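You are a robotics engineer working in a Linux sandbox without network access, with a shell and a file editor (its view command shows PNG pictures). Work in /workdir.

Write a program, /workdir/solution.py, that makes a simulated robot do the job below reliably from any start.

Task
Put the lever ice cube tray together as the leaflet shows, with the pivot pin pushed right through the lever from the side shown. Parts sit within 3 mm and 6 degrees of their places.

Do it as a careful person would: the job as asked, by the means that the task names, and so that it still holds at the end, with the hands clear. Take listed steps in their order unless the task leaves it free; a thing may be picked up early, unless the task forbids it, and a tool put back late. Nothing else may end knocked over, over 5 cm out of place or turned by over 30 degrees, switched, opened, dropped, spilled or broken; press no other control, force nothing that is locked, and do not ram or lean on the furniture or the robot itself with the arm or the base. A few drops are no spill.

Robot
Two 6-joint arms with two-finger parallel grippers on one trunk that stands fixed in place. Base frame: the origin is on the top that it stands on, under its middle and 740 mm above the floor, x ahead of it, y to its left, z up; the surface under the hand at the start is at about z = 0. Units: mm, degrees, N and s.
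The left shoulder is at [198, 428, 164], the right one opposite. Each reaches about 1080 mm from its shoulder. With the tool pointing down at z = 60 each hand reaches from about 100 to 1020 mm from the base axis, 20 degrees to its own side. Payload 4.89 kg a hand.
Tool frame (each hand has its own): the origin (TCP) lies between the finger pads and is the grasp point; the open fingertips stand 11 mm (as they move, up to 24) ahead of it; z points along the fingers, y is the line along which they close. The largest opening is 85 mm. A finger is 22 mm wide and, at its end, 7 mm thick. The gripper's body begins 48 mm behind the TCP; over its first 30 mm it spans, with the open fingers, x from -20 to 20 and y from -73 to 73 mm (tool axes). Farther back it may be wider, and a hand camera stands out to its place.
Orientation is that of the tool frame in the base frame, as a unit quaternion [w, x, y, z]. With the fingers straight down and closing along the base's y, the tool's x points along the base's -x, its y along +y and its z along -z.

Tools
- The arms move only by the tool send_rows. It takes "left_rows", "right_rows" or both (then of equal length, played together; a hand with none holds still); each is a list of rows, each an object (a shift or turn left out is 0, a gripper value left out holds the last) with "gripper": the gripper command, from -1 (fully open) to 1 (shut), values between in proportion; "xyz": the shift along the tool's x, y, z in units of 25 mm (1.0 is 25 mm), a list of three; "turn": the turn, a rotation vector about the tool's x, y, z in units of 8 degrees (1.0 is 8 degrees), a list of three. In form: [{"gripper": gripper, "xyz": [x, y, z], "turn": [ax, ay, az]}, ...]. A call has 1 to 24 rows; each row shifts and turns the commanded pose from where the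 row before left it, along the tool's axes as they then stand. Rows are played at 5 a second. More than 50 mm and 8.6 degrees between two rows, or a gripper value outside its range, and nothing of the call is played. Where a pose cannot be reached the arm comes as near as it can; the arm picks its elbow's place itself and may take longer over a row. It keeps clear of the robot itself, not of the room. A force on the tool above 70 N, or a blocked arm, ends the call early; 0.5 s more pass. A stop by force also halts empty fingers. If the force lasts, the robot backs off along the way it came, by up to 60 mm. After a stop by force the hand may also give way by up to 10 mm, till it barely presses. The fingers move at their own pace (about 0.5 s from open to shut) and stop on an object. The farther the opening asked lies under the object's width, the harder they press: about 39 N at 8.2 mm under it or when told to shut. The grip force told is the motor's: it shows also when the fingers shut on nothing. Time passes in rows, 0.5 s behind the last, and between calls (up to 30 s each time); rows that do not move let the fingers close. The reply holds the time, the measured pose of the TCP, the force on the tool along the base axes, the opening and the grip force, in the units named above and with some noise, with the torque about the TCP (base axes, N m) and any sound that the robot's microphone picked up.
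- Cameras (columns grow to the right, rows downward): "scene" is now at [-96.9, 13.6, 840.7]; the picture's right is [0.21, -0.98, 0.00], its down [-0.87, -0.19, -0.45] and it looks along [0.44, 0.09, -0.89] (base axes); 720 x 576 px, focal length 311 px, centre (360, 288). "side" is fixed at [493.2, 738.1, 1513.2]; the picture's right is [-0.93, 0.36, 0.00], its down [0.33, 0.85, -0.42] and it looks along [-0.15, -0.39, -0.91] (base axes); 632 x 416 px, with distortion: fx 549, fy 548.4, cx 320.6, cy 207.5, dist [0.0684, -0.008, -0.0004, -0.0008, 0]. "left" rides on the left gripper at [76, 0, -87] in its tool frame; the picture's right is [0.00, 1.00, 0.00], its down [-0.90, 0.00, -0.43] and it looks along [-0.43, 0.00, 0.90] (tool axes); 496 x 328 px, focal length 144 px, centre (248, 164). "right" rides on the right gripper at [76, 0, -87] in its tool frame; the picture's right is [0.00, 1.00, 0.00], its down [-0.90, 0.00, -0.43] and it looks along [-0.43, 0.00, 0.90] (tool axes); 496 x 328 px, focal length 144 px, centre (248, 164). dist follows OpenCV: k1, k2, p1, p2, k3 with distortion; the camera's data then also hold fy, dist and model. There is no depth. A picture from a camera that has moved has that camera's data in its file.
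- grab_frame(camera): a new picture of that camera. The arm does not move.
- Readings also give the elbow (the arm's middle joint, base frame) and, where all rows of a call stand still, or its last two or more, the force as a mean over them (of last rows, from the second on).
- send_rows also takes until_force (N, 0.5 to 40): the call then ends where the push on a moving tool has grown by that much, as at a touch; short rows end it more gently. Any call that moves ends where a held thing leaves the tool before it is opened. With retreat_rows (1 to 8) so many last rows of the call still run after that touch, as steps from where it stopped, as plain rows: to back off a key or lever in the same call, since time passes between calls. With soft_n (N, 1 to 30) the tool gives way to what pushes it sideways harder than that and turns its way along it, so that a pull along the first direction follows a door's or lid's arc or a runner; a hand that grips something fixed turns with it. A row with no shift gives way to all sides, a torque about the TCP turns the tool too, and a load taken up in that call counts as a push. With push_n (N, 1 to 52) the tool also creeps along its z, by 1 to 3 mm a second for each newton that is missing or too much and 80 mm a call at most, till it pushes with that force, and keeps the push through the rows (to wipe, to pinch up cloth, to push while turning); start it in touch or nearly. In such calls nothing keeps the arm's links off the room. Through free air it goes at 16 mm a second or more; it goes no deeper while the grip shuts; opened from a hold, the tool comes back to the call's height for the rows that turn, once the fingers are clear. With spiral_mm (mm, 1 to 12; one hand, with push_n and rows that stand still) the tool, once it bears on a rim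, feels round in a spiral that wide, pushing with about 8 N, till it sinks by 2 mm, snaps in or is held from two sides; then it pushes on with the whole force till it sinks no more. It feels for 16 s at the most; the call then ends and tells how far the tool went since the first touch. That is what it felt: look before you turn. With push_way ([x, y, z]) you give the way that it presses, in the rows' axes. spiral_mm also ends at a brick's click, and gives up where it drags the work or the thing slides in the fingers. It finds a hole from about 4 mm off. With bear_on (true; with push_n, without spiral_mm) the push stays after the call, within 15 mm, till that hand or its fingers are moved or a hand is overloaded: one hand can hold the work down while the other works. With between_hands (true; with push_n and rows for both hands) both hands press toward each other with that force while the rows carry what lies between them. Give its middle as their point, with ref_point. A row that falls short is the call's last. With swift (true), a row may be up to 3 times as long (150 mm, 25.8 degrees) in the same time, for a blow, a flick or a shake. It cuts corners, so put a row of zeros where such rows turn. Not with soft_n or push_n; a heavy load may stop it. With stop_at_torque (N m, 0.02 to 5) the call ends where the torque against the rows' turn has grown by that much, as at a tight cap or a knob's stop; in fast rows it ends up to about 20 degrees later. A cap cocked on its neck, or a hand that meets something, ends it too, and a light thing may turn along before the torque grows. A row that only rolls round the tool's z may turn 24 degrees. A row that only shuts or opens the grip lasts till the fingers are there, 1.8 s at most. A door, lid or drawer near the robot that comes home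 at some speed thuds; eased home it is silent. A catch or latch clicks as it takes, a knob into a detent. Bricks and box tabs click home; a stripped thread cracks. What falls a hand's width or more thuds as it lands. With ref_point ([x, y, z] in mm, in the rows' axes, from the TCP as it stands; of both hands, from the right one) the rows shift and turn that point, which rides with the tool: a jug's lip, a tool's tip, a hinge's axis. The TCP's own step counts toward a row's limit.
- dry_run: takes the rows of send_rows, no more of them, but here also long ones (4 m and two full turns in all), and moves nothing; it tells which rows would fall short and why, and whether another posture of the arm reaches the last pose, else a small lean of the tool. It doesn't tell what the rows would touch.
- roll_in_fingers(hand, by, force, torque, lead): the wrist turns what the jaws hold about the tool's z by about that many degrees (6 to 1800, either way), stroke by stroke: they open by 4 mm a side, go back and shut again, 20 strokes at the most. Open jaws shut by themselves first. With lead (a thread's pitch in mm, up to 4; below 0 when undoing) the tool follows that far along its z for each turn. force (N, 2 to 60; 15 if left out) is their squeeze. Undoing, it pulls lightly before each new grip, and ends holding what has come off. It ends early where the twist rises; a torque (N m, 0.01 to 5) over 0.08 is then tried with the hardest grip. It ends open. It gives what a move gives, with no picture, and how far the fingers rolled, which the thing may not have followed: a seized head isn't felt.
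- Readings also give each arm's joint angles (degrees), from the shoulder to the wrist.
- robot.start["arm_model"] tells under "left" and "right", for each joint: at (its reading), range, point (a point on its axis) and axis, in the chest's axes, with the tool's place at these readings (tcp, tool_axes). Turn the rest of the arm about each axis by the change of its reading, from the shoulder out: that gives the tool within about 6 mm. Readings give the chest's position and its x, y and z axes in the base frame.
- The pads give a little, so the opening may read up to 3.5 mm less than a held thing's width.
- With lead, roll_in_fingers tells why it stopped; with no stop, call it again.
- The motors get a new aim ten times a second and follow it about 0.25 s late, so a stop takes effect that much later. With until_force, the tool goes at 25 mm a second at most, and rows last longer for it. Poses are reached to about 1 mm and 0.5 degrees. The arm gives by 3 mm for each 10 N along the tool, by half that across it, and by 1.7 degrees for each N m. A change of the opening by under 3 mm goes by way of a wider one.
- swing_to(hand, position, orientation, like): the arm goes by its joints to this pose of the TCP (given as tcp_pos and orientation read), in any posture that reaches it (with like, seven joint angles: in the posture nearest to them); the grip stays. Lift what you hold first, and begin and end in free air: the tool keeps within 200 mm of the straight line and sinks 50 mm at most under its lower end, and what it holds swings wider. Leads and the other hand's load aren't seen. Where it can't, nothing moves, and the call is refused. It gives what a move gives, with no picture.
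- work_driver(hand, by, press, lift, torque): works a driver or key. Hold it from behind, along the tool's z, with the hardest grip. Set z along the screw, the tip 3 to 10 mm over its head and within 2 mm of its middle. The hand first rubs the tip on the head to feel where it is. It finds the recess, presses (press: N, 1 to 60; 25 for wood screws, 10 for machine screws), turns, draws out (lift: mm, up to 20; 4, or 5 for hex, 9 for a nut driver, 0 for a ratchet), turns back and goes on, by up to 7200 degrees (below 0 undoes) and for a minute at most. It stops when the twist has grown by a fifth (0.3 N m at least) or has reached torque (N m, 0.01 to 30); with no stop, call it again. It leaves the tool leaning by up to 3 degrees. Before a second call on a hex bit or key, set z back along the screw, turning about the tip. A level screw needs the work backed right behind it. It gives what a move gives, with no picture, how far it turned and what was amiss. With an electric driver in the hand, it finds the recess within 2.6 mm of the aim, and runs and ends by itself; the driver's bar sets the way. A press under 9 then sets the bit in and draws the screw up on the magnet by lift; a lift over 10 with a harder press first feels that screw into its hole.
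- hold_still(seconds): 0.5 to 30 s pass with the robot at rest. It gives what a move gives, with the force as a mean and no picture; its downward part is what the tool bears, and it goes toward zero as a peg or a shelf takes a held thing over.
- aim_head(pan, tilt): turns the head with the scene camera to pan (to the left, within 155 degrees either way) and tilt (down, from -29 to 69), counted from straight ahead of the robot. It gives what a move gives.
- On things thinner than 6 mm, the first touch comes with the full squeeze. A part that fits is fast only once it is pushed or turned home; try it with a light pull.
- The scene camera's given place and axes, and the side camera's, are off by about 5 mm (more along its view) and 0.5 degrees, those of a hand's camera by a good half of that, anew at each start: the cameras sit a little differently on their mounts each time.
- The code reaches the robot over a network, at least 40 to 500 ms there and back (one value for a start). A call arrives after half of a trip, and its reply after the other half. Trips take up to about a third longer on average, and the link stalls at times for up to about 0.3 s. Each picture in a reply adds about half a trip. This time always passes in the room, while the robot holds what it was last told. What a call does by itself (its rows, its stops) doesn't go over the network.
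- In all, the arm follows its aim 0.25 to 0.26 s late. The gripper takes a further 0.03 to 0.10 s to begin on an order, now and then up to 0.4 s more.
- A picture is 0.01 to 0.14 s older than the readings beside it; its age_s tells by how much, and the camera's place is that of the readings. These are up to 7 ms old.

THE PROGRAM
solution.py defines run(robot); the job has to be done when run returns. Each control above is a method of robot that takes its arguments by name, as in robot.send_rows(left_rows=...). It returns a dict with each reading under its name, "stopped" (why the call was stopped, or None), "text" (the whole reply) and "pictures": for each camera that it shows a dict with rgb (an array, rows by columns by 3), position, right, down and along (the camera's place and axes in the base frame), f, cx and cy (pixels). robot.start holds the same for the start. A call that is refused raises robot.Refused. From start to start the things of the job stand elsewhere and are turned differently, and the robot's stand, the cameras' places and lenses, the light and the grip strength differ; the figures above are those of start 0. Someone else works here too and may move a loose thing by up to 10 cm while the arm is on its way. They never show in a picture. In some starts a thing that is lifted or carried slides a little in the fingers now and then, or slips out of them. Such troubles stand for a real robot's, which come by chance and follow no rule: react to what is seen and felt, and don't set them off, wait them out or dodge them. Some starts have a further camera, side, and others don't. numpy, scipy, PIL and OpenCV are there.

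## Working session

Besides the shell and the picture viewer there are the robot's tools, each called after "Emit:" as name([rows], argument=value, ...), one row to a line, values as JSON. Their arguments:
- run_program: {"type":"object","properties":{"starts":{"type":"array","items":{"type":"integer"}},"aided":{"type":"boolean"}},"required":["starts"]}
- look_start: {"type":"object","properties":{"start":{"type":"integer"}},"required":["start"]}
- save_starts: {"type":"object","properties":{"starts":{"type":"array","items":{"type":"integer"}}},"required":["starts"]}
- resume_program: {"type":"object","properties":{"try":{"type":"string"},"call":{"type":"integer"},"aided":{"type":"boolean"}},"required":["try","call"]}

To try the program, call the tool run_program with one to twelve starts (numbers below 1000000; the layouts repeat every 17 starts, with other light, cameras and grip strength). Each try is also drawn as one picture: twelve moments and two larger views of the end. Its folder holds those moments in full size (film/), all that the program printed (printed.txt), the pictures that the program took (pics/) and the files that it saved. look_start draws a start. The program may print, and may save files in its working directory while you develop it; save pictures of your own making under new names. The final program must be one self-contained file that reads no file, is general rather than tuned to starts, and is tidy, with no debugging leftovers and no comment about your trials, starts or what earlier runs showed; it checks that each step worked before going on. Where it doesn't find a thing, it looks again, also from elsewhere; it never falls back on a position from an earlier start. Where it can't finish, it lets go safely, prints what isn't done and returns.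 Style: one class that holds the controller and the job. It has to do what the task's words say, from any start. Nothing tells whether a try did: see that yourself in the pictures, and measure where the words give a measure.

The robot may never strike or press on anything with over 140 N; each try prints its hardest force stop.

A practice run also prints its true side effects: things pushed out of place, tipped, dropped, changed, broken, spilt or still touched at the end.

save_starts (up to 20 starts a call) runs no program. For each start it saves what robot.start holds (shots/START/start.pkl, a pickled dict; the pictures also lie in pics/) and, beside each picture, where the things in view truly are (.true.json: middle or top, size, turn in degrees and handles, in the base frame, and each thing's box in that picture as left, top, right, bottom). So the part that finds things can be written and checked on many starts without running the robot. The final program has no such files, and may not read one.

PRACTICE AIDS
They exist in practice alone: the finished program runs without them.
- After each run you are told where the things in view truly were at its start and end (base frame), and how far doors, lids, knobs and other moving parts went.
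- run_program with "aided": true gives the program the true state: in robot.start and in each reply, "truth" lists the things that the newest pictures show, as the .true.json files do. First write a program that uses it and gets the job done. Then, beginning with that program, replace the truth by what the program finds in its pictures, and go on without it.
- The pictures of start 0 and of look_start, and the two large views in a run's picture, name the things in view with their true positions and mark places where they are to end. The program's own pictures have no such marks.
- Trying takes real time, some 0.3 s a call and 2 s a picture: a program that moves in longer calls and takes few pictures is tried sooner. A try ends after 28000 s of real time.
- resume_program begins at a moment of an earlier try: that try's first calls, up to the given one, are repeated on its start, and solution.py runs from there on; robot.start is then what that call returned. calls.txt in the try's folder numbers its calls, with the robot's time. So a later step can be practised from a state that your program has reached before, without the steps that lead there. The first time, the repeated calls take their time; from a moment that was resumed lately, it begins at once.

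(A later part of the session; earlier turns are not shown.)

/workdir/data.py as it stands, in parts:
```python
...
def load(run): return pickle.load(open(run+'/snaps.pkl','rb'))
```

```bash
cd /workdir; python3 - <<'P'
import pickle
S=pickle.load(open('runs/034_start161/snaps.pkl','rb'))
last=None
for i,s in enumerate(S):
    p=[(t['centre'],t['yaw']) for t in s['truth'] or [] if 'pan' in t['name']]
    if p and p!=last: print(i,round(s['t']),s['tag'],p); last=p
print([(i,round(s['t'])) for i,s in enumerate(S) if 430<s['t']<640])
P
```

```text
0 14 seek [([267.0, -46.0, 19.0], -93.0)]
12 150 take/use/locate/inspect [([264.0, -46.0, 19.0], -94.0)]
22 246 take/locate/inspect [([265.0, -47.0, 19.0], -94.0)]
24 287 take/locate/inspect [([264.0, -47.0, 19.0], -94.0)]
26 329 take/locate/inspect [([265.0, -47.0, 19.0], -94.0)]
28 376 take/locate/inspect [([265.0, -48.0, 19.0], -94.0)]
30 421 take/locate/locate_fallen/inspect [([265.0, -47.0, 19.0], -94.0)]
35 453 take/locate/locate_fallen/inspect [([261.0, -43.0, 19.0], -98.0)]
39 480 take/locate/locate_fallen/inspect [([258.0, -45.0, 19.0], -97.0)]
43 508 take/locate/locate_fallen/inspect [([255.0, -46.0, 19.0], -96.0)]
47 538 take/locate/locate_fallen/inspect [([257.0, -47.0, 19.0], -97.0)]
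51 564 take/locate/locate_fallen/inspect [([256.0, -48.0, 19.0], -97.0)]
55 590 take/locate/locate_fallen/inspect [([256.0, -49.0, 19.0], -97.0)]
59 619 lower_in/approach/locate/inspect [([256.0, -50.0, 19.0], -97.0)]
60 668 take/locate/inspect [([256.0, -50.0, 19.0], -98.0)]
[(34, 432), (35, 453), (36, 455), (37, 458), (38, 461), (39, 480), (40, 482), (41, 485), (42, 488), (43, 508), (44, 511), (45, 513), (46, 516), (47, 538), (48, 540), (49, 543), (50, 546), (51, 564), (52, 567), (53, 570), (54, 572), (55, 590), (56, 593), (57, 596), (58, 599), (59, 619)]
```

```bash
cd /workdir && ls && wc -l src/*.py && grep -n "def " src/d_job.py
```

```text
__pycache__
attempts.py
ba.py
base.py
build.sh
calls.py
chk.py
data.py
dbg.py
dbg144.py
dbg2.py
dbg3.py
drops.py
e1.py
e2.py
e3.py
e4.py
e5.py
e6.py
edit.py
ends.py
ends2.py
exp_dry.py
exp_pin.py
exp_rake.py
final_v3.py
fp.py
kin.py
lay.py
leaf.py
leaf2.py
leaf3.py
lg.py
mkexp.py
mock.py
mont.py
mounts.pkl
moved.py
ov.py
ov2.py
pics
pinend.py
pintrace.py
prouds.py
rect.py
runs
shots
show.py
solution.py
src
src_v1
src_v2
src_v3
start0
t1.py
t2.py
t_119.py
t_49.py
t_cal.py
t_cmd.py
t_cmd2.py
t_fall.py
t_false.py
t_false2.py
t_fit.py
t_inhand.py
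t_lever.py
t_moved.py
t_moved2.py
t_pan.py
t_prof.py
t_prof2.py
t_raised.py
t_rake.py
t_s3.py
t_search.py
t_spine.py
t_stand.py
t_table.py
t_trunk.py
t_trunk2.py
t_trunk3.py
trace.py
trace2.py
v
vt.py
  217 src/a_head.py
  288 src/b_motion.py
  250 src/c_vision.py
   39 src/collect.py
  695 src/d_job.py
  166 src/proto.py
  145 src/z_debug.py
    4 src/z_final.py
 1804 total
5:    def facing(pose, before):
9:    def note(self, name, pose):
20:    def seek(self, names, hands=HANDS):
38:    def require(self, names, hands=HANDS):
42:    def places(self, name):
65:    def viewpoint(self, hand, name, turn, higher=0, outward=0):
75:    def inspect(self, hand, name, yaw):
87:    def recognise(self, name, view):
119:    def spine_on_edge(self, view):
126:    def tip_over(self, hand, place):
134:    def locate(self, hand, name, yaw):
150:    def has_fallen(self, name):
153:    def locate_fallen(self, hand, name):
177:    def fit_outline(self, fallen, guess, views):
191:    def locate_pan(self, hand, yaw):
199:    def use(self, hand):
222:    def holds(self, hand):
228:    def in_tray(self, pose):
232:    def grips(self, name, handling, pose):
248:    def plans(self, hand, name, handling, seat, pose=None):
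285:    def over_seat(self, plan, offset=np.eye(4)):
289:    def take(self, name, handling, seat):
294:        def effort(hand):
322:    def reach_for(self, plans):
335:    def free_spots(self, name, handling, seat):
350:    def lay_aside(self, hand, name, handling, seat):
363:    def rakes(self, hand, name):
381:    def rake_out(self, hand, name):
386:    def sweep(self, hand, start, end):
396:    def pick(self, plan):
414:    def slide(self, hand, distances):
420:    def release(self, plan):
425:    def carry_back(self, plan):
430:    def put_back(self, plan):
443:    def approach(self, plan, offset):
450:    def lower_in(self, plan):
471:    def pivot_place(self, hand):
475:    def push_in(self, plan):
488:            def at(depth):
502:    def touch_down(self, hand, targets):
514:    def feel(self, nearest, spot):
526:    def offset_in_tray(self, hand, name, seat, ahead=0):
540:    def seated(self, plan):
549:        def touch():
567:    def straighten_lever(self, hand):
585:    def pin_home(self, plan):
606:    def deliver(self, plan):
614:    def install(self, name, seat, handling=None):
644:    def survey(self):
650:    def fit_spine(self):
652:        def room(pan):
662:    def fit_dividers(self):
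667:    def fit_rail(self):
670:    def fit_lever(self):
673:    def fit_pin(self):
676:    def withdraw(self):
685:    def run(self):
```

```bash
cd /workdir && cat src/d_job.py
```

```text
    # ------------------------------------------------------------------ finding things

    @staticmethod
    def facing(pose, before):
        """The pose of a thing whose ends are alike, end for end as it was before."""
        return pose @ frame(yaw=180) if abs(wrap(heading(pose) - heading(before))) > 90 else pose

    def note(self, name, pose):
        """Keeps a thing's pose; a stand and the plate in its slot go together."""
        if name in self.known and name in ("pan", *STANDS.values()):
            pose = self.facing(pose, self.known[name])
        self.known[name] = pose
        for part, perch in self.perch.items():
            if name == STANDS[part]:
                self.known[part] = pose @ perch
            elif name == part and abs(pose[2, 3] - STAND_FLOOR) < 3:
                self.known[STANDS[part]] = pose @ inverse(perch)

    def seek(self, names, hands=HANDS):
        """Searches the table from above, from ever more places; gives the things that didn't show."""
        views, scores = [], {}
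        for spots in OVERVIEWS:
            for hand in hands:
                self.park(OTHER[hand])
                for x, y, yaw in spots:
                    spot = frame(x, SIDE[hand] * y, 330, -SIDE[hand] * yaw) @ DOWN
                    if self.go(hand, spot, None if self.load[hand] else 85):
                        views.append(self.look(hand))
            for name in names:
                pose, scores[name] = self.search(name, views)
                if scores[name] > 0.6 * FOUND[name]:
                    self.note(name, pose)
            if all(scores[name] > FOUND[name] for name in names):
                break
        return [name for name in names if scores[name] <= 0.6 * FOUND[name]]

    def require(self, names, hands=HANDS):
        for name in self.seek(names, hands):
            raise RuntimeError(f"the {name} is nowhere to be seen")

    def places(self, name):
        """Supposes, each time it is asked, the next place where a part may be."""
        stand = STANDS.get(name)
        while True:
            if name == "divider":
                offset = (inverse(self.known[stand]) @ self.known["pan"])[0, 3]
                for slot in sorted(STAND_SLOTS, key=lambda x: abs(x - offset)):
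                    self.perch[name] = frame(slot, 0, STAND_FLOOR, 90)
                    self.note(stand, self.known[stand])
                    yield
                self.contents[stand].clear()
            else:
                yield
            if stand:
                fallen = "fallen " + name
                self.known[name] = self.known[stand] @ RESTING[fallen] @ inverse(OUTLINE)
                yield
                if not self.seek([fallen]):
                    self.known[name] = self.known.pop(fallen) @ inverse(OUTLINE)
                    yield
                self.known.pop(fallen, None)
            self.require([stand or name])

    def viewpoint(self, hand, name, turn, higher=0, outward=0):
        """The tool pose that puts the camera over a thing, with both of its ends in view."""
        x0, x1, _, _, _, top = EXTENT[name]
        half = (x1 - x0) / 2
        place = apply(self.known[name], [x0 + half, 0, top + max(150, 1.65 * half) + higher])
        offset = place[:2] - self.base[hand][:2]
        place[:2] += outward * offset / np.linalg.norm(offset)
        ahead = 0.4 * half if turn % 180 == 0 else 0
        return frame(*place, heading(self.known[name]) + turn) @ DOWN @ frame(ahead) @ frame(*-CAMERA[:3, 3])

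    def inspect(self, hand, name, yaw):
        """Takes a close picture of a thing, with the hand turned as nearly to yaw as it can be."""
        turns = sorted(QUARTERS, key=lambda turn: abs(wrap(heading(self.known[name]) + turn - yaw)))
        loaded = self.load[hand]
        for higher, outward in ((0, 0), (50, 0), (50, 60), (120, 0), (120, 120)):
            for turn in turns:
                if loaded and not self.holds(hand):
                    return None
                if self.go(hand, self.viewpoint(hand, name, turn, higher, outward), None if loaded else 85):
                    return self.look(hand)
        return None

    def recognise(self, name, view):
        """Finds a thing in a close picture, at or near the place where it was; None if it isn't there."""
        anchor = STANDS.get(name, name)
        rough, score = self.search(anchor, [view], self.known[anchor])
        guesses = [self.known[name]]
        if score < 0.7 * FOUND[anchor]:
            if name in ("rail", "lever", "pin"):
                return None
        elif name in STANDS:
            if gap(rough, self.known[anchor])[0] > 30:
                self.note(anchor, rough)
            guesses = [self.known[name], self.facing(rough, self.known[anchor]) @ self.perch[name]]
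        elif name == "pin":
            guesses = [rough @ frame(-8, yaw=yaw) @ frame(8) for yaw in range(0, 360, 30)]
        elif name == "rail":
            guesses = [rough, at_height(0, rough)]
        else:
            guesses = [rough] + guesses * (name == "pan")
        if name in ("spine", "lever"):
            guesses += [guess @ frame(yaw=180) for guess in guesses]
        if name in STANDS:
            guesses = [at_height(z if guess[2, 3] > 2 else 0, guess)
                       for z in (STAND_FLOOR, EXTENT[anchor][5]) for guess in guesses]
        pose, share = self.align(name, guesses, [view], *LEEWAY[name])
        if name == "spine" and share <= FITTED[name]:
            return self.spine_on_edge(view)
        if view.hand not in self.calibrated:
            share = self.fit(name, pose, [view], (4, 4, 6, 0, 0, 3))[1]
        if name == "pin" and share <= FITTED[name]:
            self.tip_over(view.hand, apply(rough, [-8, 0, 28]))
        return pose if share > FITTED[name] else None

    def spine_on_edge(self, view):
        """Looks for a spine that stands on the table beside its stand: first its line, then its place on it."""
        beside = [self.known["spine stand"] @ frame(y=y) for y in (-70, -40, 40, 70)]
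        line, _ = self.align("spine", beside, [view], 1, 18, 14)
        pose, share = self.align("spine", [line, line @ frame(yaw=180)], [view], 90, 4, 3)
        return pose if share > FITTED["spine on edge"] else None

    def tip_over(self, hand, place):
        """Sweeps the fingertips through a place, to lay down a pin that stands on its knob."""
        for turn in QUARTERS:
            tips = frame(*place, heading(self.tool(hand)) + turn) @ self.shut_tips()
            start, end = tips @ frame(y=-30), tips @ frame(y=15)
            if next(self.clearance(hand, [end], 0)) > 8 and self.sweep(hand, start, end):
                return

    def locate(self, hand, name, yaw):
        """Measures where a thing is now. False if it isn't near its last place, None if there is no view."""
        if self.has_fallen(name):
            return self.locate_fallen(hand, name)
        for _ in range(3):
            before = self.known[name]
            view = self.inspect(hand, name, yaw)
            if view is None:
                return None
            pose = self.recognise(name, view)
            if pose is not None:
                self.note(name, pose)
            if np.linalg.norm((self.known[name] - before)[:2, 3]) < 20:
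                return pose is not None
        return False

    def has_fallen(self, name):
        return self.known[name][2, 2] < 0.8

    def locate_fallen(self, hand, name):
        """Measures a fallen plate from several sides, since it may rest aslant on something."""
        fallen, guess = "fallen " + name, self.known[name] @ OUTLINE
        guess = frame(*guess[:2, 3], 0, heading(guess)) @ RESTING[fallen]
        for _ in range(3):
            self.known[fallen] = guess
            view = self.inspect(hand, fallen, heading(self.tool(hand)))
            before = self.known.pop(fallen)
            if view is None:
                return None
            guess, score = self.search(fallen, [view], before)
            if score < 0.7 * FOUND[fallen]:
                return False
            if gap(guess, before)[0] < 25:
                break
        views, middle = [view], self.tool(hand)
        for x, y in ((0, 60), (0, -60), (45, 0)):
            if self.go(hand, middle @ frame(x, y)):
                views.append(self.look(hand))
        pose, share = self.fit_outline(fallen, guess, views)
        if share > FITTED[fallen]:
            self.known[name] = pose @ inverse(OUTLINE)
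        return share > FITTED[fallen]

    def fit_outline(self, fallen, guess, views):
        """Fits a fallen plate either way round and either side up; one that lies level is set on its support."""
        flips = (0, 180) if fallen == "fallen spine" else (0,)
        starts = [up(z, guess) @ frame(yaw=yaw, pitch=flip, roll=tilt)
                  for yaw, flip, tilt, z in product((0, 180), flips, (0, 25, -25), (-7, 6))]
        fits = sorted((self.fit(fallen, start, views, (6, 6, 8, 15, 8, 5), 6.0) for start in starts),
                      key=lambda found: -found[1])
        pose, share = self.fit(fallen, fits[0][0], views, (6, 6, 8, 15, 8, 5), 3.0)
        for support in (0, EXTENT[STANDS[fallen.split()[1]]][5]):
            if abs(pose[2, 2]) > 0.997 and abs(pose[2, 3] - support - 2) < 4:
                level = frame(*pose[:2, 3], support + 1.3, heading(pose), 0 if pose[2, 2] > 0 else 180)
                pose = self.fit(fallen, level, views, reach=2.0)[0]
        return pose, share

    def locate_pan(self, hand, yaw):
        loaded = self.load[hand]
        for _ in range(3):
            if self.locate(hand, "pan", yaw) or loaded and not self.holds(hand):
                return
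            self.require(["pan"], [hand])
        raise RuntimeError("the pan can't be measured")

    def use(self, hand):
        """Gives the work area to one hand; at first its camera's mount is measured on the pan."""
        self.park(OTHER[hand])
        for _ in range(3):
            if hand in self.calibrated:
                return
            self.locate_pan(hand, heading(self.tool(hand)))
            views = [self.look(hand)]
            now = round(wrap(heading(self.tool(hand)) - heading(self.known["pan"])) / 90) * 90
            for turn, higher in ((90, 0), (180, 0), (-90, 0), (0, 70)):
                if any(self.go(hand, self.viewpoint(hand, "pan", now + turn, higher + extra), 85) for extra in (0, 50)):
                    views.append(self.look(hand))
            pose, share = self.fit("pan", self.known["pan"], views, (6, 6, 0, 0, 0, 4), 7.0, calibrate=True)
            if share > 0.7:
                self.note("pan", pose)
                self.calibrated.add(hand)
            else:
                self.mount[hand] = CAMERA
        if hand not in self.calibrated:
            raise RuntimeError(f"the {hand} hand's camera can't be measured")

    # ------------------------------------------------------------------ picking and placing

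    def holds(self, hand):
        load = self.load[hand]
        if load and self.width(hand) < max(1.2, load.width - 6):
            self.load[hand] = None
        return self.load[hand] is not None

    def in_tray(self, pose):
        place = (inverse(self.known["pan"]) @ pose)[:3, 3]
        return abs(place[0]) < 125 and abs(place[1]) < 45

    def grips(self, name, handling, pose):
        """Yields the tool poses that may hold a part, in its frame, each with its awkwardness."""
        back = frame(z=-self.tip_reach(handling.width))
        best_place, best_height = handling.holds[0]
        if pose[2, 2] < 0.8:
            side = np.sign(pose[2, 1])
            for slant, flip in product((45, 38, 52, 30, 110, 125), (0, 180)):
                corner = frame(best_place, -1.3 * side, best_height, 90 * side, slant)
                yield corner @ frame(11 if slant < 90 else -11, yaw=flip) @ DOWN @ back, 8 * abs(slant - 45)
            return
        ground = EXTENT["spine stand"][5] if name == "spine" and pose[2, 3] < 2 else 0
        for lean, (place, height), flip in product((0, 10, -10, 20, -20, 30, -30, 40, -40), handling.holds, (0, 180)):
            tips = max(height, ground + 1.0 - pose[2, 3]) + 11 * abs(np.sin(np.radians(lean)))
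            cost = 15 * abs(lean) + 4 * abs(abs(place) - abs(best_place)) + 20 * (best_height - height)
            yield frame(place, 0, tips, 0, lean) @ frame(yaw=flip) @ DOWN @ back, cost

    def plans(self, hand, name, handling, seat, pose=None):
        """Yields the ways in which a hand can take a part to a seat in the tray's frame, the handiest first."""
        pose, pan, options = self.known[name] if pose is None else pose, self.known["pan"], []
        final = self.in_tray(pan @ seat)
        if pose[2, 2] < 0.8:
            handling = FALLEN[name]
            if final and abs(pose[2, 1]) < 0.9999:
                return
        seats = [seat, seat @ frame(yaw=180)] if final and name in ("divider", "rail") else [seat]
        for (grip, cost), seat in product(self.grips(name, handling, pose), seats):
            stations = pose @ grip, pan @ seat @ grip, self.tool(hand)
            arms = [self.posture(hand, at) for at in stations]
            overhangs = final and name == "pin" and grip[0, 2] < -0.1
            if not overhangs and all(arm and arm.room > 8 and at[2, 2] < -0.48 for arm, at in zip(arms[:2], stations)):
                rolls = [arm.roll if arm else 0 for arm in arms]
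                cost += 0.5 * abs(rolls[1] - rolls[0]) + 0.2 * abs(rolls[2] - rolls[0])
                options.append(SimpleNamespace(hand=hand, name=name, grip=grip, seat=seat, origin=pose, cost=cost,
                                               **handling._asdict()))
        under = (STANDS.get(name), "rail rest", "pan" if self.in_tray(pose) else None)
        dead_ends = 0
        for needed, plan in product((3, -6), sorted(options, key=lambda option: option.cost)):
            grasp, seated = pose @ plan.grip, pan @ plan.seat @ plan.grip
            lifted = up(plan.lift, grasp)
            openings = [plan.width + play for play in (24, 14, 8) if needed < min(
                self.clearance(hand, [grasp, up(30, grasp), lifted], plan.width + play, None, (name,), under))]
            if not openings or next(self.clearance(hand, [seated], plan.width + 8, None, (name,),
                                                   ("pan",) if final else ())) < 4:
                continue
            carry = next(self.clear_routes(hand, lifted, self.over_seat(plan), plan.width, plan), None)
            if carry:
                plan.opening, plan.legs = openings[0], ([grasp], [lifted], carry, [seated])
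                yield plan
            else:
                dead_ends += 1
                if dead_ends == 4:
                    return

    def over_seat(self, plan, offset=np.eye(4)):
        """The tool pose that holds a part over its seat, clear of the tray."""
        return up(self.tray_height + 20 - plan.seat[2, 3], self.known["pan"] @ plan.seat @ offset @ plan.grip)
< truncated lines 288-384 >
...) for start, end in islice(self.rakes(hand, name), 30))

    def sweep(self, hand, start, end):
        """Lowers the shut fingers to a pose and moves them gently to another; False if there is no way there."""
        if not self.go(hand, up(40, start), 0, [[start], [end]]):
            return False
        self.settle(hand, up(40, start))
        self.shift(hand, start, 4, until_force=5)
        self.shift(hand, end, 4, until_force=8)
        self.rise(hand, 45)
        return True

    def pick(self, plan):
        """Goes down on a part, shuts the fingers and lifts it; tells whether it is held."""
        hand, grasp, hover = plan.hand, plan.origin @ plan.grip, self.tool(plan.hand)
        self.shift(hand, up(-3 * self.has_fallen(plan.name), grasp), 5, until_force=8)
        if (self.tool(hand) - grasp)[2, 3] < 4 + 6 * self.has_fallen(plan.name):
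            self.set_opening(hand, 0)
            error = (inverse(grasp) @ self.tool(hand))[:3, 3]
            plan.grip = plan.grip @ frame(error[0], 0, error[2])
            self.load[hand] = plan
            if self.holds(hand) and self.width(hand) < plan.width + 2.5:
                self.rise(hand, plan.lift)
                if self.holds(hand):
                    return True
            self.load[hand] = None
            self.set_opening(hand, plan.opening)
        self.shift(hand, up(max(0, (hover - self.tool(hand))[2, 3]), self.tool(hand)))
        return False

    def slide(self, hand, distances):
        """Moves a hand gently along the tray, through some distances from where it is."""
        start, ahead = self.tool(hand), self.known["pan"][:3, 0]
        for distance in distances:
            self.shift(hand, frame(*distance * ahead) @ start, 1.5, until_force=8)

    def release(self, plan):
        self.set_opening(plan.hand, plan.width + 8)
        self.load[plan.hand] = None
        self.rise(plan.hand, max(15, POST_TOP + 40 - self.tool(plan.hand)[2, 3]))

    def carry_back(self, plan):
        """Brings a held part over the place that it came from; False if there is no way there."""
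        grasp = plan.origin @ plan.grip
        return any(self.go(plan.hand, up(plan.lift + more, grasp)) for more in (0, 40, -8))

    def put_back(self, plan):
        """Sets a held part down where it came from, or else where the hand is."""
        hand, grasp, back = plan.hand, plan.origin @ plan.grip, self.carry_back(plan)
        self.known[plan.name] = plan.origin
        if back:
            self.settle(hand, up(plan.lift, grasp))
        if self.holds(hand):
            depth = (self.tool(hand) - grasp)[2, 3] + 3
            self.shift(hand, up(-depth, self.tool(hand)), 4, until_force=6)
            if not back:
                self.known[plan.name] = self.tool(hand) @ inverse(plan.grip)
            self.release(plan)

    def approach(self, plan, offset):
        """Measures the pan and brings the held part over its seat."""
        hand = plan.hand
        self.locate_pan(hand, heading(self.over_seat(plan)))
        seated = self.known["pan"] @ plan.seat @ plan.grip
        return self.holds(hand) and self.go(hand, self.over_seat(plan, offset), then=[[seated]])

    def lower_in(self, plan):
        """Lowers the held part into its seat; where it stands proud, tries a little to one side."""
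        hand = plan.hand
        for attempt, (along, across) in enumerate(LEVER_NUDGES if plan.name == "lever" else NUDGES):
            if not self.approach(plan, frame(along, across)):
                return False
            aim = self.known["pan"] @ plan.seat @ frame(along, across) @ plan.grip
            self.shift(hand, up(plan.entry + 18, aim), 10)
            self.settle(hand, up(plan.entry + 18, aim))
            self.shift(hand, up(-plan.below - 1.5, aim), 4, until_force=8)
            proud = (self.tool(hand) - aim)[2, 3]
            if not self.holds(hand):
                return True
            if -plan.below < proud < max(plan.above, 0 if attempt < 2 else 14.5 if attempt < 4 else 17):
                if plan.name == "lever":
                    self.rise(hand, 1)
                    self.slide(hand, (3.5 - along, 1.5 - along))
                return True
            self.rise(hand, (self.over_seat(plan) - self.tool(hand))[2, 3])
        return False

    def pivot_place(self, hand):
        pose, _ = self.align("pan", [self.known["pan"]], [self.look(hand)], aside=12, turn=5)
        return apply(pose, [PIVOT_X, 0, 0])

    def push_in(self, plan):
        """Pushes the held pin through the lever. A pin that misses shoves the light tray along.

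        The pin is aimed a little low, so that it rides on the holes' floor and holds the tray down.
        """
        hand = plan.hand
        for attempt, (across, height) in enumerate(PIN_NUDGES):
            if attempt:
                sag = self.touch_down(hand, [self.known["pan"] @ KNOB_ON_LEVER @ plan.grip])
                plan.grip = up(np.clip(sag or 0, -3, 8), plan.grip)
            if not self.approach(plan, frame(-32, across)):
                return False

            def at(depth):
                return self.known["pan"] @ plan.seat @ frame(depth, across, height - 1.1) @ plan.grip

            if not self.shift(hand, at(-32), 5, until_force=6):
                self.settle(hand, at(-32))
                before = self.pivot_place(hand)
                if not any(self.shift(hand, at(depth), 2, until_force=6)
                           or np.linalg.norm(self.pivot_place(hand) - before) > 2.2 for depth in (-17, -12, -6)):
                    self.shift(hand, at(0.7), 1.5, until_force=6)
                    return True
                self.shift(hand, at(-34), 4)
            self.rise(hand, 40)
        return False

    def touch_down(self, hand, targets):
        """Lowers the shut hand toward the first pose that it can reach; gives how far above it it stops."""
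        for target in targets:
            hover = up(self.tray_height + 36 - target[2, 3], target)
            if self.go(hand, hover, 0, [[target]]):
                self.settle(hand, hover)
                self.shift(hand, up(-7, target), 4, until_force=5)
                height = (self.tool(hand) - target)[2, 3]
                self.rise(hand, (hover - self.tool(hand))[2, 3])
                return height
        return None

    def feel(self, nearest, spot):
        """Presses the fingertips of a hand on a spot; gives how far above it they stop."""
        tips = self.shut_tips()
        for hand in (nearest, OTHER[nearest]):
            self.use(hand)
            turns = sorted((0, 180), key=lambda turn: abs(wrap(heading(spot) + turn - heading(self.tool(hand)))))
            height = self.touch_down(hand, [spot @ frame(0, 0, 11 * abs(np.sin(np.radians(lean))), turn, lean) @ tips
                                            for lean, turn in product((0, 15, -15, 30, -30), turns)])
            if height is not None:
                return height
        raise RuntimeError("no hand gets to the tray to check it")

    def offset_in_tray(self, hand, name, seat, ahead=0):
        """Looks at a part in the tray; gives its pose relative to its seat, or None if it doesn't show."""
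        self.use(hand)
        self.known[name] = self.known["pan"] @ seat @ frame(ahead)
        view = self.inspect(hand, name, heading(self.tool(hand)))
        if view is None:
            return None
        pan, share = self.align("pan", [self.known["pan"]], [view])
        if share > FITTED["pan"]:
            self.known["pan"] = pan
        place = self.known["pan"] @ seat
        pose, share = self.align(name, [place], [view], *((9, 5, 12) if name == "pin" else (9, 11, 4)))
        return inverse(place) @ pose if share > 0.8 * FITTED[name] else None

    def seated(self, plan):
        """Checks a part that was let go, by touch and by sight; if it is amiss, notes where it lies."""
        hand, name, seat = plan.hand, plan.name, plan.seat
        if name == "pin":
            straight, home = self.straighten_lever(hand), self.pin_home(plan)
            if home and not straight:
                raise RuntimeError("the pinned lever isn't seen to lie straight")
            return home

        def touch():
            return [self.feel(hand, self.known["pan"] @ seat @ frame(*spot)) for spot in TOUCHES[name]]

        heights = touch()
        if name == "spine" and heights[0] < -4 and heights[1] > 20:
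            self.known["pan"] = self.known["pan"] @ frame(yaw=180)
            heights = touch()
        if min(heights) < -4 and self.offset_in_tray(hand, name, seat) is not None:
            heights = touch()
        if min(heights) < -4:
            self.known[name] = plan.origin
            return False
        offset = self.offset_in_tray(hand, name, seat) if name == "lever" else None
        offset = np.eye(4) if offset is None else offset
        self.known[name] = up(np.mean(heights), self.known["pan"] @ seat @ offset)
        ends = apply(offset, [(x, 0, 0) for x in EXTENT[name][:2]])
        return max(heights) < 2.2 and np.abs(offset[:2, 3]).max() < 3 and np.abs(ends[:, 1]).max() < 5.5

    def straighten_lever(self, hand):
        """Eases a lever that the pin has swung aside back with one finger; a pinch would shake the pin out."""
        for slack in (1.2, 1.8, 2.2, 2.6):
            offset = self.offset_in_tray(hand, "lever", LEVER_SEAT)
            if offset is None:
                continue
            if abs(offset[1, 3]) < slack:
                return True
            place = self.known["pan"] @ LEVER_SEAT
            plan = self.reach_for(self.plans(hand, "lever", LEVER_TAIL, LEVER_SEAT, place))
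            if plan:
                play = np.sign(offset[1, 3]) * (self.width(hand) - plan.width) / 2
                if not self.shift(hand, place @ plan.grip, 5, until_force=5):
                    self.shift(hand, place @ frame(y=-play) @ plan.grip, 1, until_force=4)
                    self.shift(hand, place @ plan.grip, 3)
                self.rise(hand, 40)
        return False

    def pin_home(self, plan):
        """Looks at the pin's knob and pushes it on with the shut fingers while it stands off or askew.

        Two views agree on the pin's place only if it is up in the lever.
        """
        hand = plan.hand
        for ahead, slack, skew in ((-4, 1.3, 1.7), (4, 1.7, 2.7), (-10, 2.0, 4), (0, 2.2, 6)):
            near, far = (self.offset_in_tray(hand, "pin", plan.seat, ahead + more) for more in (0, 45))
            if near is None or far is None or abs(near[0, 3] - far[0, 3]) > 5:
                continue
            if near[0, 3] > -slack and abs(heading(near) + heading(far)) / 2 < skew:
                return True
            behind, home = (self.known["pan"] @ plan.seat @ frame(depth, 0, 2) @ plan.grip
                            for depth in (near[0, 3] - 17, -10.2))
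            if self.go(hand, up(35, behind), 0) and not self.shift(hand, behind, 4, until_force=5):
                self.shift(hand, home, 2, until_force=6)
                self.shift(hand, behind, 4)
            self.rise(hand, 35)
        self.known["pin"] = plan.origin
        return False

    def deliver(self, plan):
        """Brings a held part into its seat and lets go; puts it back if it doesn't go in."""
        if self.push_in(plan) if plan.name == "pin" else self.lower_in(plan):
            self.release(plan)
            self.known[plan.name] = self.known["pan"] @ plan.seat
        elif self.holds(plan.hand):
            self.put_back(plan)

    def install(self, name, seat, handling=None):
        """Takes a part and puts it in its seat, anew until it is found to sit there.

        A part that sits badly twice goes back to where it came from, to be measured again.
        """
        next(self.leads[name])
        home, retries, plan = self.known[name], 0, None
        for _ in range(16):
            taken = self.take(name, handling or HANDLING[name], seat)
            if taken:
                plan = taken
                retries = retries + 1 if self.in_tray(plan.origin) else 0
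                if retries:
                    plan.origin, plan.above = home, min(plan.above, HALF_IN)
                elif not self.has_fallen(name):
                    home = plan.origin
                if retries >= 2 and self.carry_back(plan):
                    self.put_back(plan)
                else:
                    self.deliver(plan)
            if plan and self.in_tray(self.known[name]):
                self.contents["pan"].add(ABOVE_RIM[name])
                self.tray_height = POST_TOP
                if self.seated(plan):
                    del self.known[name]
                    return
        raise RuntimeError(f"the {name} doesn't go into its place")

    # ------------------------------------------------------------------ the job

    def survey(self):
        for hand in HANDS:
            self.rise(hand, max(0, 340 - self.tool(hand)[2, 3]))
        self.require(["leaflet", "pan", "spine stand", "divider stand", "rail", "lever", "pin"])
        self.known["rail rest"] = at_height(0, self.known["rail"])

    def fit_spine(self):
        """The post goes to that end of the pan where a hand has the most room for the pin."""
        def room(pan):
            poses = [pan @ frame(PIVOT_X, -39, 75, yaw) @ DOWN for yaw in (90, -90)]
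            rooms = [list(self.clearance(hand, poses, 25, skip=("pan", "spine", "rail", "lever", "pin")))
                     for hand in HANDS]
            return np.clip(rooms, 0, 60).sum() + 0.1 * apply(pan, [PIVOT_X, 0, 0]) @ [1, -1, 0]

        self.known["pan"] = max(self.known["pan"], self.known["pan"] @ frame(yaw=180), key=room)
        self.install("spine", frame(z=FLOOR))
        del self.perch["spine"]

    def fit_dividers(self):
        for slot in SLOTS:
            self.install("divider", frame(slot, 0, FLOOR, -90), BESIDE_POST if slot == SLOTS[-1] else None)
        del self.perch["divider"]

    def fit_rail(self):
        self.install("rail", RAIL_SEAT)

    def fit_lever(self):
        self.install("lever", LEVER_SEAT)

    def fit_pin(self):
        self.install("pin", PIN_SEAT)

    def withdraw(self):
        for hand in HANDS:
            try:
                if self.holds(hand):
                    self.put_back(self.load[hand])
                self.park(hand)
            except (RuntimeError, self.robot.Refused) as trouble:
                print(trouble)

    def run(self):
        steps = {"survey": self.survey, "spine": self.fit_spine, "dividers": self.fit_dividers,
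                 "link rail": self.fit_rail, "lever": self.fit_lever, "pivot pin": self.fit_pin}
        try:
            for name in list(steps):
                steps[name]()
                del steps[name]
            print("The tray is assembled.")
        except (RuntimeError, self.robot.Refused) as trouble:
            print(f"Not done: {', '.join(steps)} ({trouble}).")
        self.withdraw()
```

```bash
cd /workdir && sed -n 285,386p src/d_job.py
```

```text
    def over_seat(self, plan, offset=np.eye(4)):
        """The tool pose that holds a part over its seat, clear of the tray."""
        return up(self.tray_height + 20 - plan.seat[2, 3], self.known["pan"] @ plan.seat @ offset @ plan.grip)

    def take(self, name, handling, seat):
        """Finds a part and lifts it; gives the plan for it, or None if it wasn't found or held."""
        first = {hand: next(self.plans(hand, name, handling, seat), None) for hand in HANDS}
        felt = self.in_tray(self.known[name])

        def effort(hand):
            if felt:
                return gap(self.tool(hand), self.known[name])[0]
            distance = sum(np.linalg.norm(self.known[name][:2, 3] - at[:2])
                           for at in (self.base[hand], 0.5 * (self.tool(hand)[:3, 3] + self.base[hand])))
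            return distance / 2 + (first[hand].cost if first[hand] else 600)

        hands = sorted(HANDS, key=effort)
        for hand in hands:
            self.use(hand)
            yaw = heading(self.known[name] @ first[hand].grip if first[hand] else self.tool(hand))
            found = felt or self.locate(hand, name, yaw)
            if self.in_tray(self.known[name]) and not felt:
                return None
            if found is False:
                next(self.leads[name])
                return None
            plan = found and self.reach_for(self.plans(hand, name, handling, seat))
            if plan:
                return plan if self.pick(plan) else None
        if name in STANDS and not self.has_fallen(name):
            if name == "spine":
                self.known["pan"] = self.known["pan"] @ frame(yaw=180)
            self.require([STANDS[name]])
        elif not any(self.lay_aside(hand, name, handling, seat) or self.rake_out(hand, name) for hand in hands):
            next(self.leads[name])
        return None

    def reach_for(self, plans):
        """Brings the open hand over a part by the first plan that the arm can follow, and gives that plan."""
        for plan in islice(plans, 14):
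            grasp = plan.origin @ plan.grip
            top = max(apply(plan.origin, lattice(EXTENT[plan.name], 999))[:, 2].max(),
                      self.tray_height * self.in_tray(plan.origin))
            for height in (40, 80):
                hover = up(top + height - grasp[2, 3], grasp)
                if self.go(plan.hand, hover, plan.opening, plan.legs):
                    self.settle(plan.hand, hover)
                    return plan
        return None

    def free_spots(self, name, handling, seat):
        """Yields clear places on the table from which a hand could take a part to its seat, the nearest first."""
        now = self.known[name]
        rest = frame(z=1.3, roll=90 * np.sign(now[2, 1])) if self.has_fallen(name) else np.eye(4)
        yaw = bearing_of(now[:, 0])
        places = [(x, y, turn) for x, y, _ in lattice((180, 540, -480, 480, 0, 0), 60) for turn in range(-135, 181, 45)]
        places.sort(key=lambda place: np.linalg.norm(place[:2] - now[:2, 3]) + abs(place[2]))
        solids = self.obstacles((name,))
        for x, y, turn in places:
            spot = frame(x, y, 0, yaw + turn) @ rest
            points = apply(spot, lattice(EXTENT[name], 20))
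            if all(box_distance(apply(to_box, points), box).min() > 35 for _, to_box, box in solids):
                if any(next(self.plans(hand, name, handling, seat, spot), None) for hand in HANDS):
                    yield spot

    def lay_aside(self, hand, name, handling, seat):
        """Moves a part that can't go straight to its seat to a better place on the table."""
        self.use(hand)
        if self.in_tray(self.known[name]) or self.locate(hand, name, heading(self.tool(hand))):
            for spot in islice(self.free_spots(name, handling, seat), 8):
                plan = self.reach_for(self.plans(hand, name, handling, inverse(self.known["pan"]) @ spot))
                if plan:
                    if self.pick(plan):
                        plan.origin = spot
                        self.put_back(plan)
                    return True
        return False

    def rakes(self, hand, name):
        """Yields level strokes of the shut fingertips that draw a part away from the nearest foot of the robot."""
        points = apply(self.known[name], lattice(EXTENT[name], 6))
        middle = points[:, :2].mean(0)
        feet = [base[:2] for base in self.base.values()] + [np.zeros(2)]
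        foot = min(feet, key=lambda at: np.linalg.norm(middle - at))
        outward = frame(*foot, 0, bearing_of(middle - foot))
        local, solids = apply(inverse(outward), points), self.obstacles((name,))
        for length, aside, slack, turn in product((80, 50), (0, 30, -30, 60, -60, 85, -85), (16, 24, 32), QUARTERS):
            met, way = local[np.abs(local[:, 1] - aside) < 8, 0], frame(*length * outward[:3, 0])
            if not len(met) or np.hypot(met.min() - slack, aside) < NEAREST_TO_BASE:
                continue
            place = met.min() - slack, aside
            start = outward @ frame(*place, 8, bearing_of(place), 40) @ frame(yaw=turn) @ self.shut_tips()
            if min(*self.clearance(hand, [start], 0), *self.clearance(hand, [way @ start], 0, skip=(name,)),
                   *(box_distance(apply(to_box @ way, points), box).min() for _, to_box, box in solids)) > 1:
                yield start, way @ start

    def rake_out(self, hand, name):
        """Draws a part that no hand can take out into the open."""
        return not self.in_tray(self.known[name]) and any(
            self.sweep(hand, start, end) for start, end in islice(self.rakes(hand, name), 30))

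    def sweep(self, hand, start, end):
```

```bash
cd /workdir && cat src/a_head.py
```

```text
"""Assembles the lever ice cube tray: spine, six dividers, link rail, lever, pivot pin.

Units are mm, degrees and N. Poses are 4 x 4 matrices. A part's frame has x along its
length, y the way the fingers close on it and z up from its foot. The tray's frame is the
pan's, with x toward the spine's post.
"""
from collections import namedtuple
from itertools import islice, product
from types import SimpleNamespace

import cv2
import numpy as np
from scipy.ndimage import maximum_filter1d
from scipy.spatial.transform import Rotation


def frame(x=0.0, y=0.0, z=0.0, yaw=0.0, pitch=0.0, roll=0.0):
    pose = np.eye(4)
    pose[:3, :3] = Rotation.from_euler("ZYX", [yaw, pitch, roll], degrees=True).as_matrix()
    pose[:3, 3] = x, y, z
    return pose


def inverse(pose):
    return np.linalg.inv(pose)


def apply(pose, points):
    return np.asarray(points, float) @ pose[:3, :3].T + pose[:3, 3]


def up(height, pose):
    return frame(z=height) @ pose


def at_height(height, pose):
    return up(height - pose[2, 3], pose)


def heading(pose):
    """The turn of a pose about the vertical, told by its y axis."""
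    return np.degrees(np.arctan2(-pose[0, 1], pose[1, 1]))


def bearing_of(offset):
    return np.degrees(np.arctan2(offset[1], offset[0]))


def wrap(angle, period=360.0):
    return (angle + period / 2) % period - period / 2


def gap(a, b):
    """Distance and angle between two poses."""
    step = inverse(a) @ b
    return np.linalg.norm(step[:3, 3]), np.degrees(Rotation.from_matrix(step[:3, :3]).magnitude())


def lattice(box, spacing):
    """Points that fill a box (x0, x1, y0, y1, z0, z1)."""
    axes = [np.linspace(lo, hi, int(np.ceil((hi - lo) / spacing)) + 1)
            for lo, hi in zip(box[::2], box[1::2])]
    return np.stack(np.meshgrid(*axes, indexing="ij"), -1).reshape(-1, 3)


def ramp(value, low, high):
    return np.clip((value - low) / (high - low), 0, 1)


def nudge(step):
    """The pose of a small shift and rotation vector."""
    pose = frame(*step[:3])
    pose[:3, :3] = Rotation.from_rotvec(step[3:], degrees=True).as_matrix()
    return pose


def mirrored(*strokes):
    """Strokes together with their mirror images across the part's long axis."""
    return [(x0, sign * y0, x1, sign * y1, *rest) for x0, y0, x1, y1, *rest in strokes for sign in (1, -1)]


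def box_distance(points, box):
    outside = np.maximum(np.array(box[::2]) - points, points - np.array(box[1::2]))
    return np.linalg.norm(np.maximum(outside, 0), axis=-1) + np.minimum(outside.max(-1), 0)


# The robot: arm lengths, the hand camera's mount, places to look from, and boxes to keep out of.
HANDS = ("left", "right")
SIDE = {"left": 1.0, "right": -1.0}
OTHER = {"left": "right", "right": "left"}
DOWN = frame(pitch=180)
QUARTERS = (0, 180, 90, 270)
UPPER_ARM, FOREARM, WRIST_OFFSET, WRIST_LINK, TOOL_LENGTH = 425.0, 392.0, 134.0, 100.0, 242.0
CAMERA = frame(76.4, 0, -86.6) @ frame(pitch=-25.42) @ frame(yaw=90)
NEAREST_TO_BASE = 102
WORK_AREA = (-150, 720, -610, 610)
OVERVIEWS = (((380, 330, 110), (330, 130, 160)),
             ((300, 230, 200), (400, 20, 110)),
             ((400, 480, 150), (260, 40, 90)))
TRUNK = [(-52, 52, -52, 52, 0, 50), (-60, 56, -40, 40, 50, 86), (0, 69, -31, 31, 80, 110),
         (-140, 30, -45, 45, 80, 135), (-250, 10, -35, 35, 100, 900)]
BACK_WALL = (740, 2000, -2000, 2000, -900, 2000)

# The parts' seats in the tray. The pin goes in toward +y, so its knob ends on the side that the leaflet shows.
FLOOR, POST_TOP, PIVOT_X = 4.0, 66.0, 107.5
SLOTS = (-85.0, -51.0, -17.0, 17.0, 51.0, 85.0)
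RAIL_SEAT = frame(z=36)
LEVER_SEAT = frame(15.5, 0, 47)
PIN_SEAT = frame(PIVOT_X + 0.5, -7, 50.5, 90)
KNOB_ON_LEVER = frame(65, 8, 64, 90)

# Outer boxes: of each thing, of what a fitted part adds to the pan, and of the dividers in their stand.
EXTENT = {
    "pan": (-125, 125, -52, 52, 0, 38),
    "spine": (-121, 121, -1.3, 1.3, 0, 62),
    "divider": (-47.5, 47.5, -1.3, 1.3, 0, 48),
    "rail": (-96, 96, -15, 15, 0, 11),
    "lever": (-103, 103, -15, 15, 0, 19),
    "pin": (-16, 24, -7.5, 7.5, 0, 15),
    "spine stand": (-80, 80, -20, 20, 0, 16),
    "divider stand": (-125, 125, -35, 35, 0, 17),
    "rail rest": (-73, 73, -25, 25, 0, 15),
    "leaflet": (-295, 0, -210, 210, -120, 0),
    "fallen spine": (-121, 121, -16, 16, -1.3, 1.3),
    "fallen divider": (-47.5, 47.5, -16, 16, -1.3, 1.3),
}
ABOVE_RIM = {"spine": (99, 118, -2, 2, 0, 66), "divider": (-87, 87, -9, 9, 0, 52), "rail": (-96, 96, -15, 15, 0, 47),
             "lever": (-88, 119, -11, 11, 0, 66), "pin": (100, 115, -24, 18, 0, 66)}
STOCK = (-108, 108, -50, 50, 0, 54)

# How things rest before they are fitted. A fallen plate is told by the frame of its outline.
STANDS = {"spine": "spine stand", "divider": "divider stand"}
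STAND_SLOTS = (-105.0, -63.0, -21.0, 21.0, 63.0, 105.0)
STAND_FLOOR = 5.3
OUTLINE = frame(z=16, roll=90)
RESTING = {"rail": frame(z=12), "leaflet": frame(pitch=65), "fallen spine": frame(z=10), "fallen divider": frame(z=14)}

# How a part is handled: its width between the fingers, the places (x, z) of the fingertips
# where it may be held, how far it is lifted straight up, how far above its seat it begins to
# engage, and how far below and above its aim the hand may stop when the part is in, since a
# part may have slid in the fingers. A plate that is only half in its slot stops above HALF_IN.
# A fallen plate is held by the edges of its tab or post, with the hand aslant.
HALF_IN = 13.5
Handling = namedtuple("Handling", "width holds lift entry below above")
SHOULDERS = [(x, 20) for x in (-21, 21, -30, 30)]
HANDLING = {
    "spine": Handling(2.6, [(7, 4)], 40, 36, 3.5, 27),
    "divider": Handling(2.6, [(0, 27)] + SHOULDERS, 66, 34, 3.5, 22),
    "rail": Handling(30, [(x, -7) for x in (0, 34, -34)], 35, 17, 11, 9),
    "lever": Handling(22, [(x, 1.5) for x in (-4, 26, -34, -56, 70)], 40, 19, 3.5, 4),
    "pin": Handling(15, [(-16, 1)], 50, 20, 0, 0),
}
BESIDE_POST = HANDLING["divider"]._replace(holds=SHOULDERS, above=HALF_IN)
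LEVER_TAIL = HANDLING["lever"]._replace(holds=[(-56, 4.5), (-34, 4.5)])
FALLEN = {"spine": Handling(18, [(108, 43)], 70, 36, 3.5, 6), "divider": Handling(18, [(0, 38.5)], 70, 34, 3.5, 6)}

# The aims at a seat, one after the other: along and across the part; for the pin, across and up.
NUDGES = ((0, 0), (-1.5, 0), (1.5, 0), (0, 1.2), (0, -1.2), (-3.5, 0), (3.5, 0))
LEVER_NUDGES = ((-2, -0.4), (-4.5, -0.4), (-2, 0.8), (-2, -1.4), (-4.5, 0.8), (-4.5, -1.4), (-7, -0.4))
PIN_NUDGES = ((0, 0), (0, 0.3), (0, 1.7), (1.8, 0), (-1.8, 0), (0, -1.4))

# Spots on top of a part where the fingertips feel whether it is down.
TOUCHES = {"spine": [(108, 0, 62), (-100, 0, 32)], "divider": [(0, 0, 48)],
           "rail": [(0, 0, 6)], "lever": [(-15, 0, 17)]}

# How things look. A patch is a colour, a rectangle (x0, x1, y0, y1, z) and the width of
# the border beyond which the table shows. A stroke (x0, y0, x1, y1, z, width) is an edge,
# or a thin line if it has a width; a width below zero asks for a bright line. Voids are
# strokes past a thing's ends, which must not show.
TABLE_TINT = (-0.23, 0.14)
PATCHES = {
    "pan": ("grey", (-120, 120, -47, 47, 38), 12),
    "spine stand": ("wood", (-77, 77, -17, 17, 9), 9),
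    "divider stand": ("wood", (-121, 121, -32, 32, 17), 10),
    "rail": ("yellow", (-93, 93, -12, 12, 9), 8),
    "lever": ("red", (-100, 100, -7, 7, 15), 9),
    "pin": ("dark", (-13, -3, -4.5, 4.5, 9), 8),
    "leaflet": ("white", (-287, -10, -200, 200, 0), 22),
    "fallen spine": ("grey", (-116, 116, -12, 12, 0), 10),
    "fallen divider": ("grey", (-44, 44, -12, 12, 0), 10),
}
STROKES = {
    "pan": mirrored((-120, 50.45, 120, 50.45, 37.7, -2)) + [(x, -47, x, 47, 37.7, -2) for x in (-123.6, 123.6)],
    "spine": [(x0, 0, x1, 0, z, 2.6) for x0, x1, z in ((-119, -90, 32), (-80, 80, 32), (100, 116.5, 62))]
    + [(x, -.4, x, .4, z, 0) for x, z in ((-119.6, 32), (99, 62), (117.1, 62))]
    + [(x + side, -.4, x + side, .4, 32, 0) for x in SLOTS for side in (-3.3, 3.3)],
    "divider": [(-47, 0, -11, 0, 32, 2.6), (11, 0, 47, 0, 32, 2.6), (-6, 0, 6, 0, 48, 2.6)]
    + [(x, -.4, x, .4, 32, 0) for x in (-47.7, 47.7)],
    "rail": mirrored((-95, 15, 95, 15, 11, 0), (96, 11, 96, 14, 11, 0), (-96, 11, -96, 14, 11, 0))
    + [(x, -8, x, 8, 6, 4.5) for x in SLOTS],
    "lever": mirrored((-101, 10.7, 80, 10.7, 16, 0), (83, 7.3, 102, 7.3, 19, 0), (103.3, 3.5, 103.3, 6, 19, 0))
    + [(-102.7, -8, -102.7, 8, 17, 0), (83, 0, 102, 0, 19, 4.4), (81.8, -1, 81.8, 1, 17, 0)],
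    "pin": mirrored((-14, 7.5, -2, 7.5, 10, 0), (0, 4, 0, 6, 12, 0))
    + [(-16, -4, -16, 4, 14, 0), (3, 0, 20, 0, 7.5, 5), (24, -.4, 24, .4, 7.5, 0)],
    "fallen spine": [(*ends, 0, 0) for ends in (
        (-115, -16, 0, -16), (0, -16, 115, -16), (-117, 16, 0, 16), (0, 16, 97, 16), (-119.6, -10, -119.6, 15),
        (119.6, -10, 119.6, 15), (99, 18, 99, 42), (117.1, 18, 117.1, 42), (102, 46, 114, 46))],
    "fallen divider": [(side * x0, y0, side * x1, y1, 0, 0) for side in (1, -1) for x0, y0, x1, y1 in (
        (5, -16, 43, -16), (11, 16, 46, 16), (47.3, -11, 47.5, 15), (9, 18, 9, 28), (0, 32, 6, 32))],
}
VOIDS = {
    "pan": mirrored((127, 50.45, 139, 50.45, 37.7, -2), (-139, 50.45, -127, 50.45, 37.7, -2)),
    "spine": [(-134, 0, -121, 0, 32, 2.6), (118.5, 0, 130, 0, 62, 2.6)],
    "divider": [(-61, 0, -49, 0, 32, 2.6), (49, 0, 61, 0, 32, 2.6)],
    "lever": mirrored((-116, 10.7, -104, 10.7, 16, 0), (84, 10.7, 100, 10.7, 16, 0), (105, 7.3, 116, 7.3, 19, 0)),
}

# How far a thing may be from the guess at it (along, across, turn), the patch score of a
# thing that is surely found, and the share of its strokes that a good fit shows.
LEEWAY = {"pan": (7, 7, 4), "spine": (18, 7, 4), "divider": (9, 18, 6), "rail": (7, 7, 4), "lever": (14, 7, 4),
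          "pin": (5, 5, 17)}
FOUND = {"pan": 0.6, "spine stand": 0.55, "divider stand": 0.48, "rail": 0.42, "lever": 0.42, "pin": 0.45,
         "leaflet": 0.48, "fallen spine": 0.45, "fallen divider": 0.42}
FITTED = {"pan": 0.5, "spine": 0.62, "divider": 0.68, "rail": 0.5, "lever": 0.38, "pin": 0.5,
          "spine on edge": 0.77, "fallen spine": 0.5, "fallen divider": 0.55}
```

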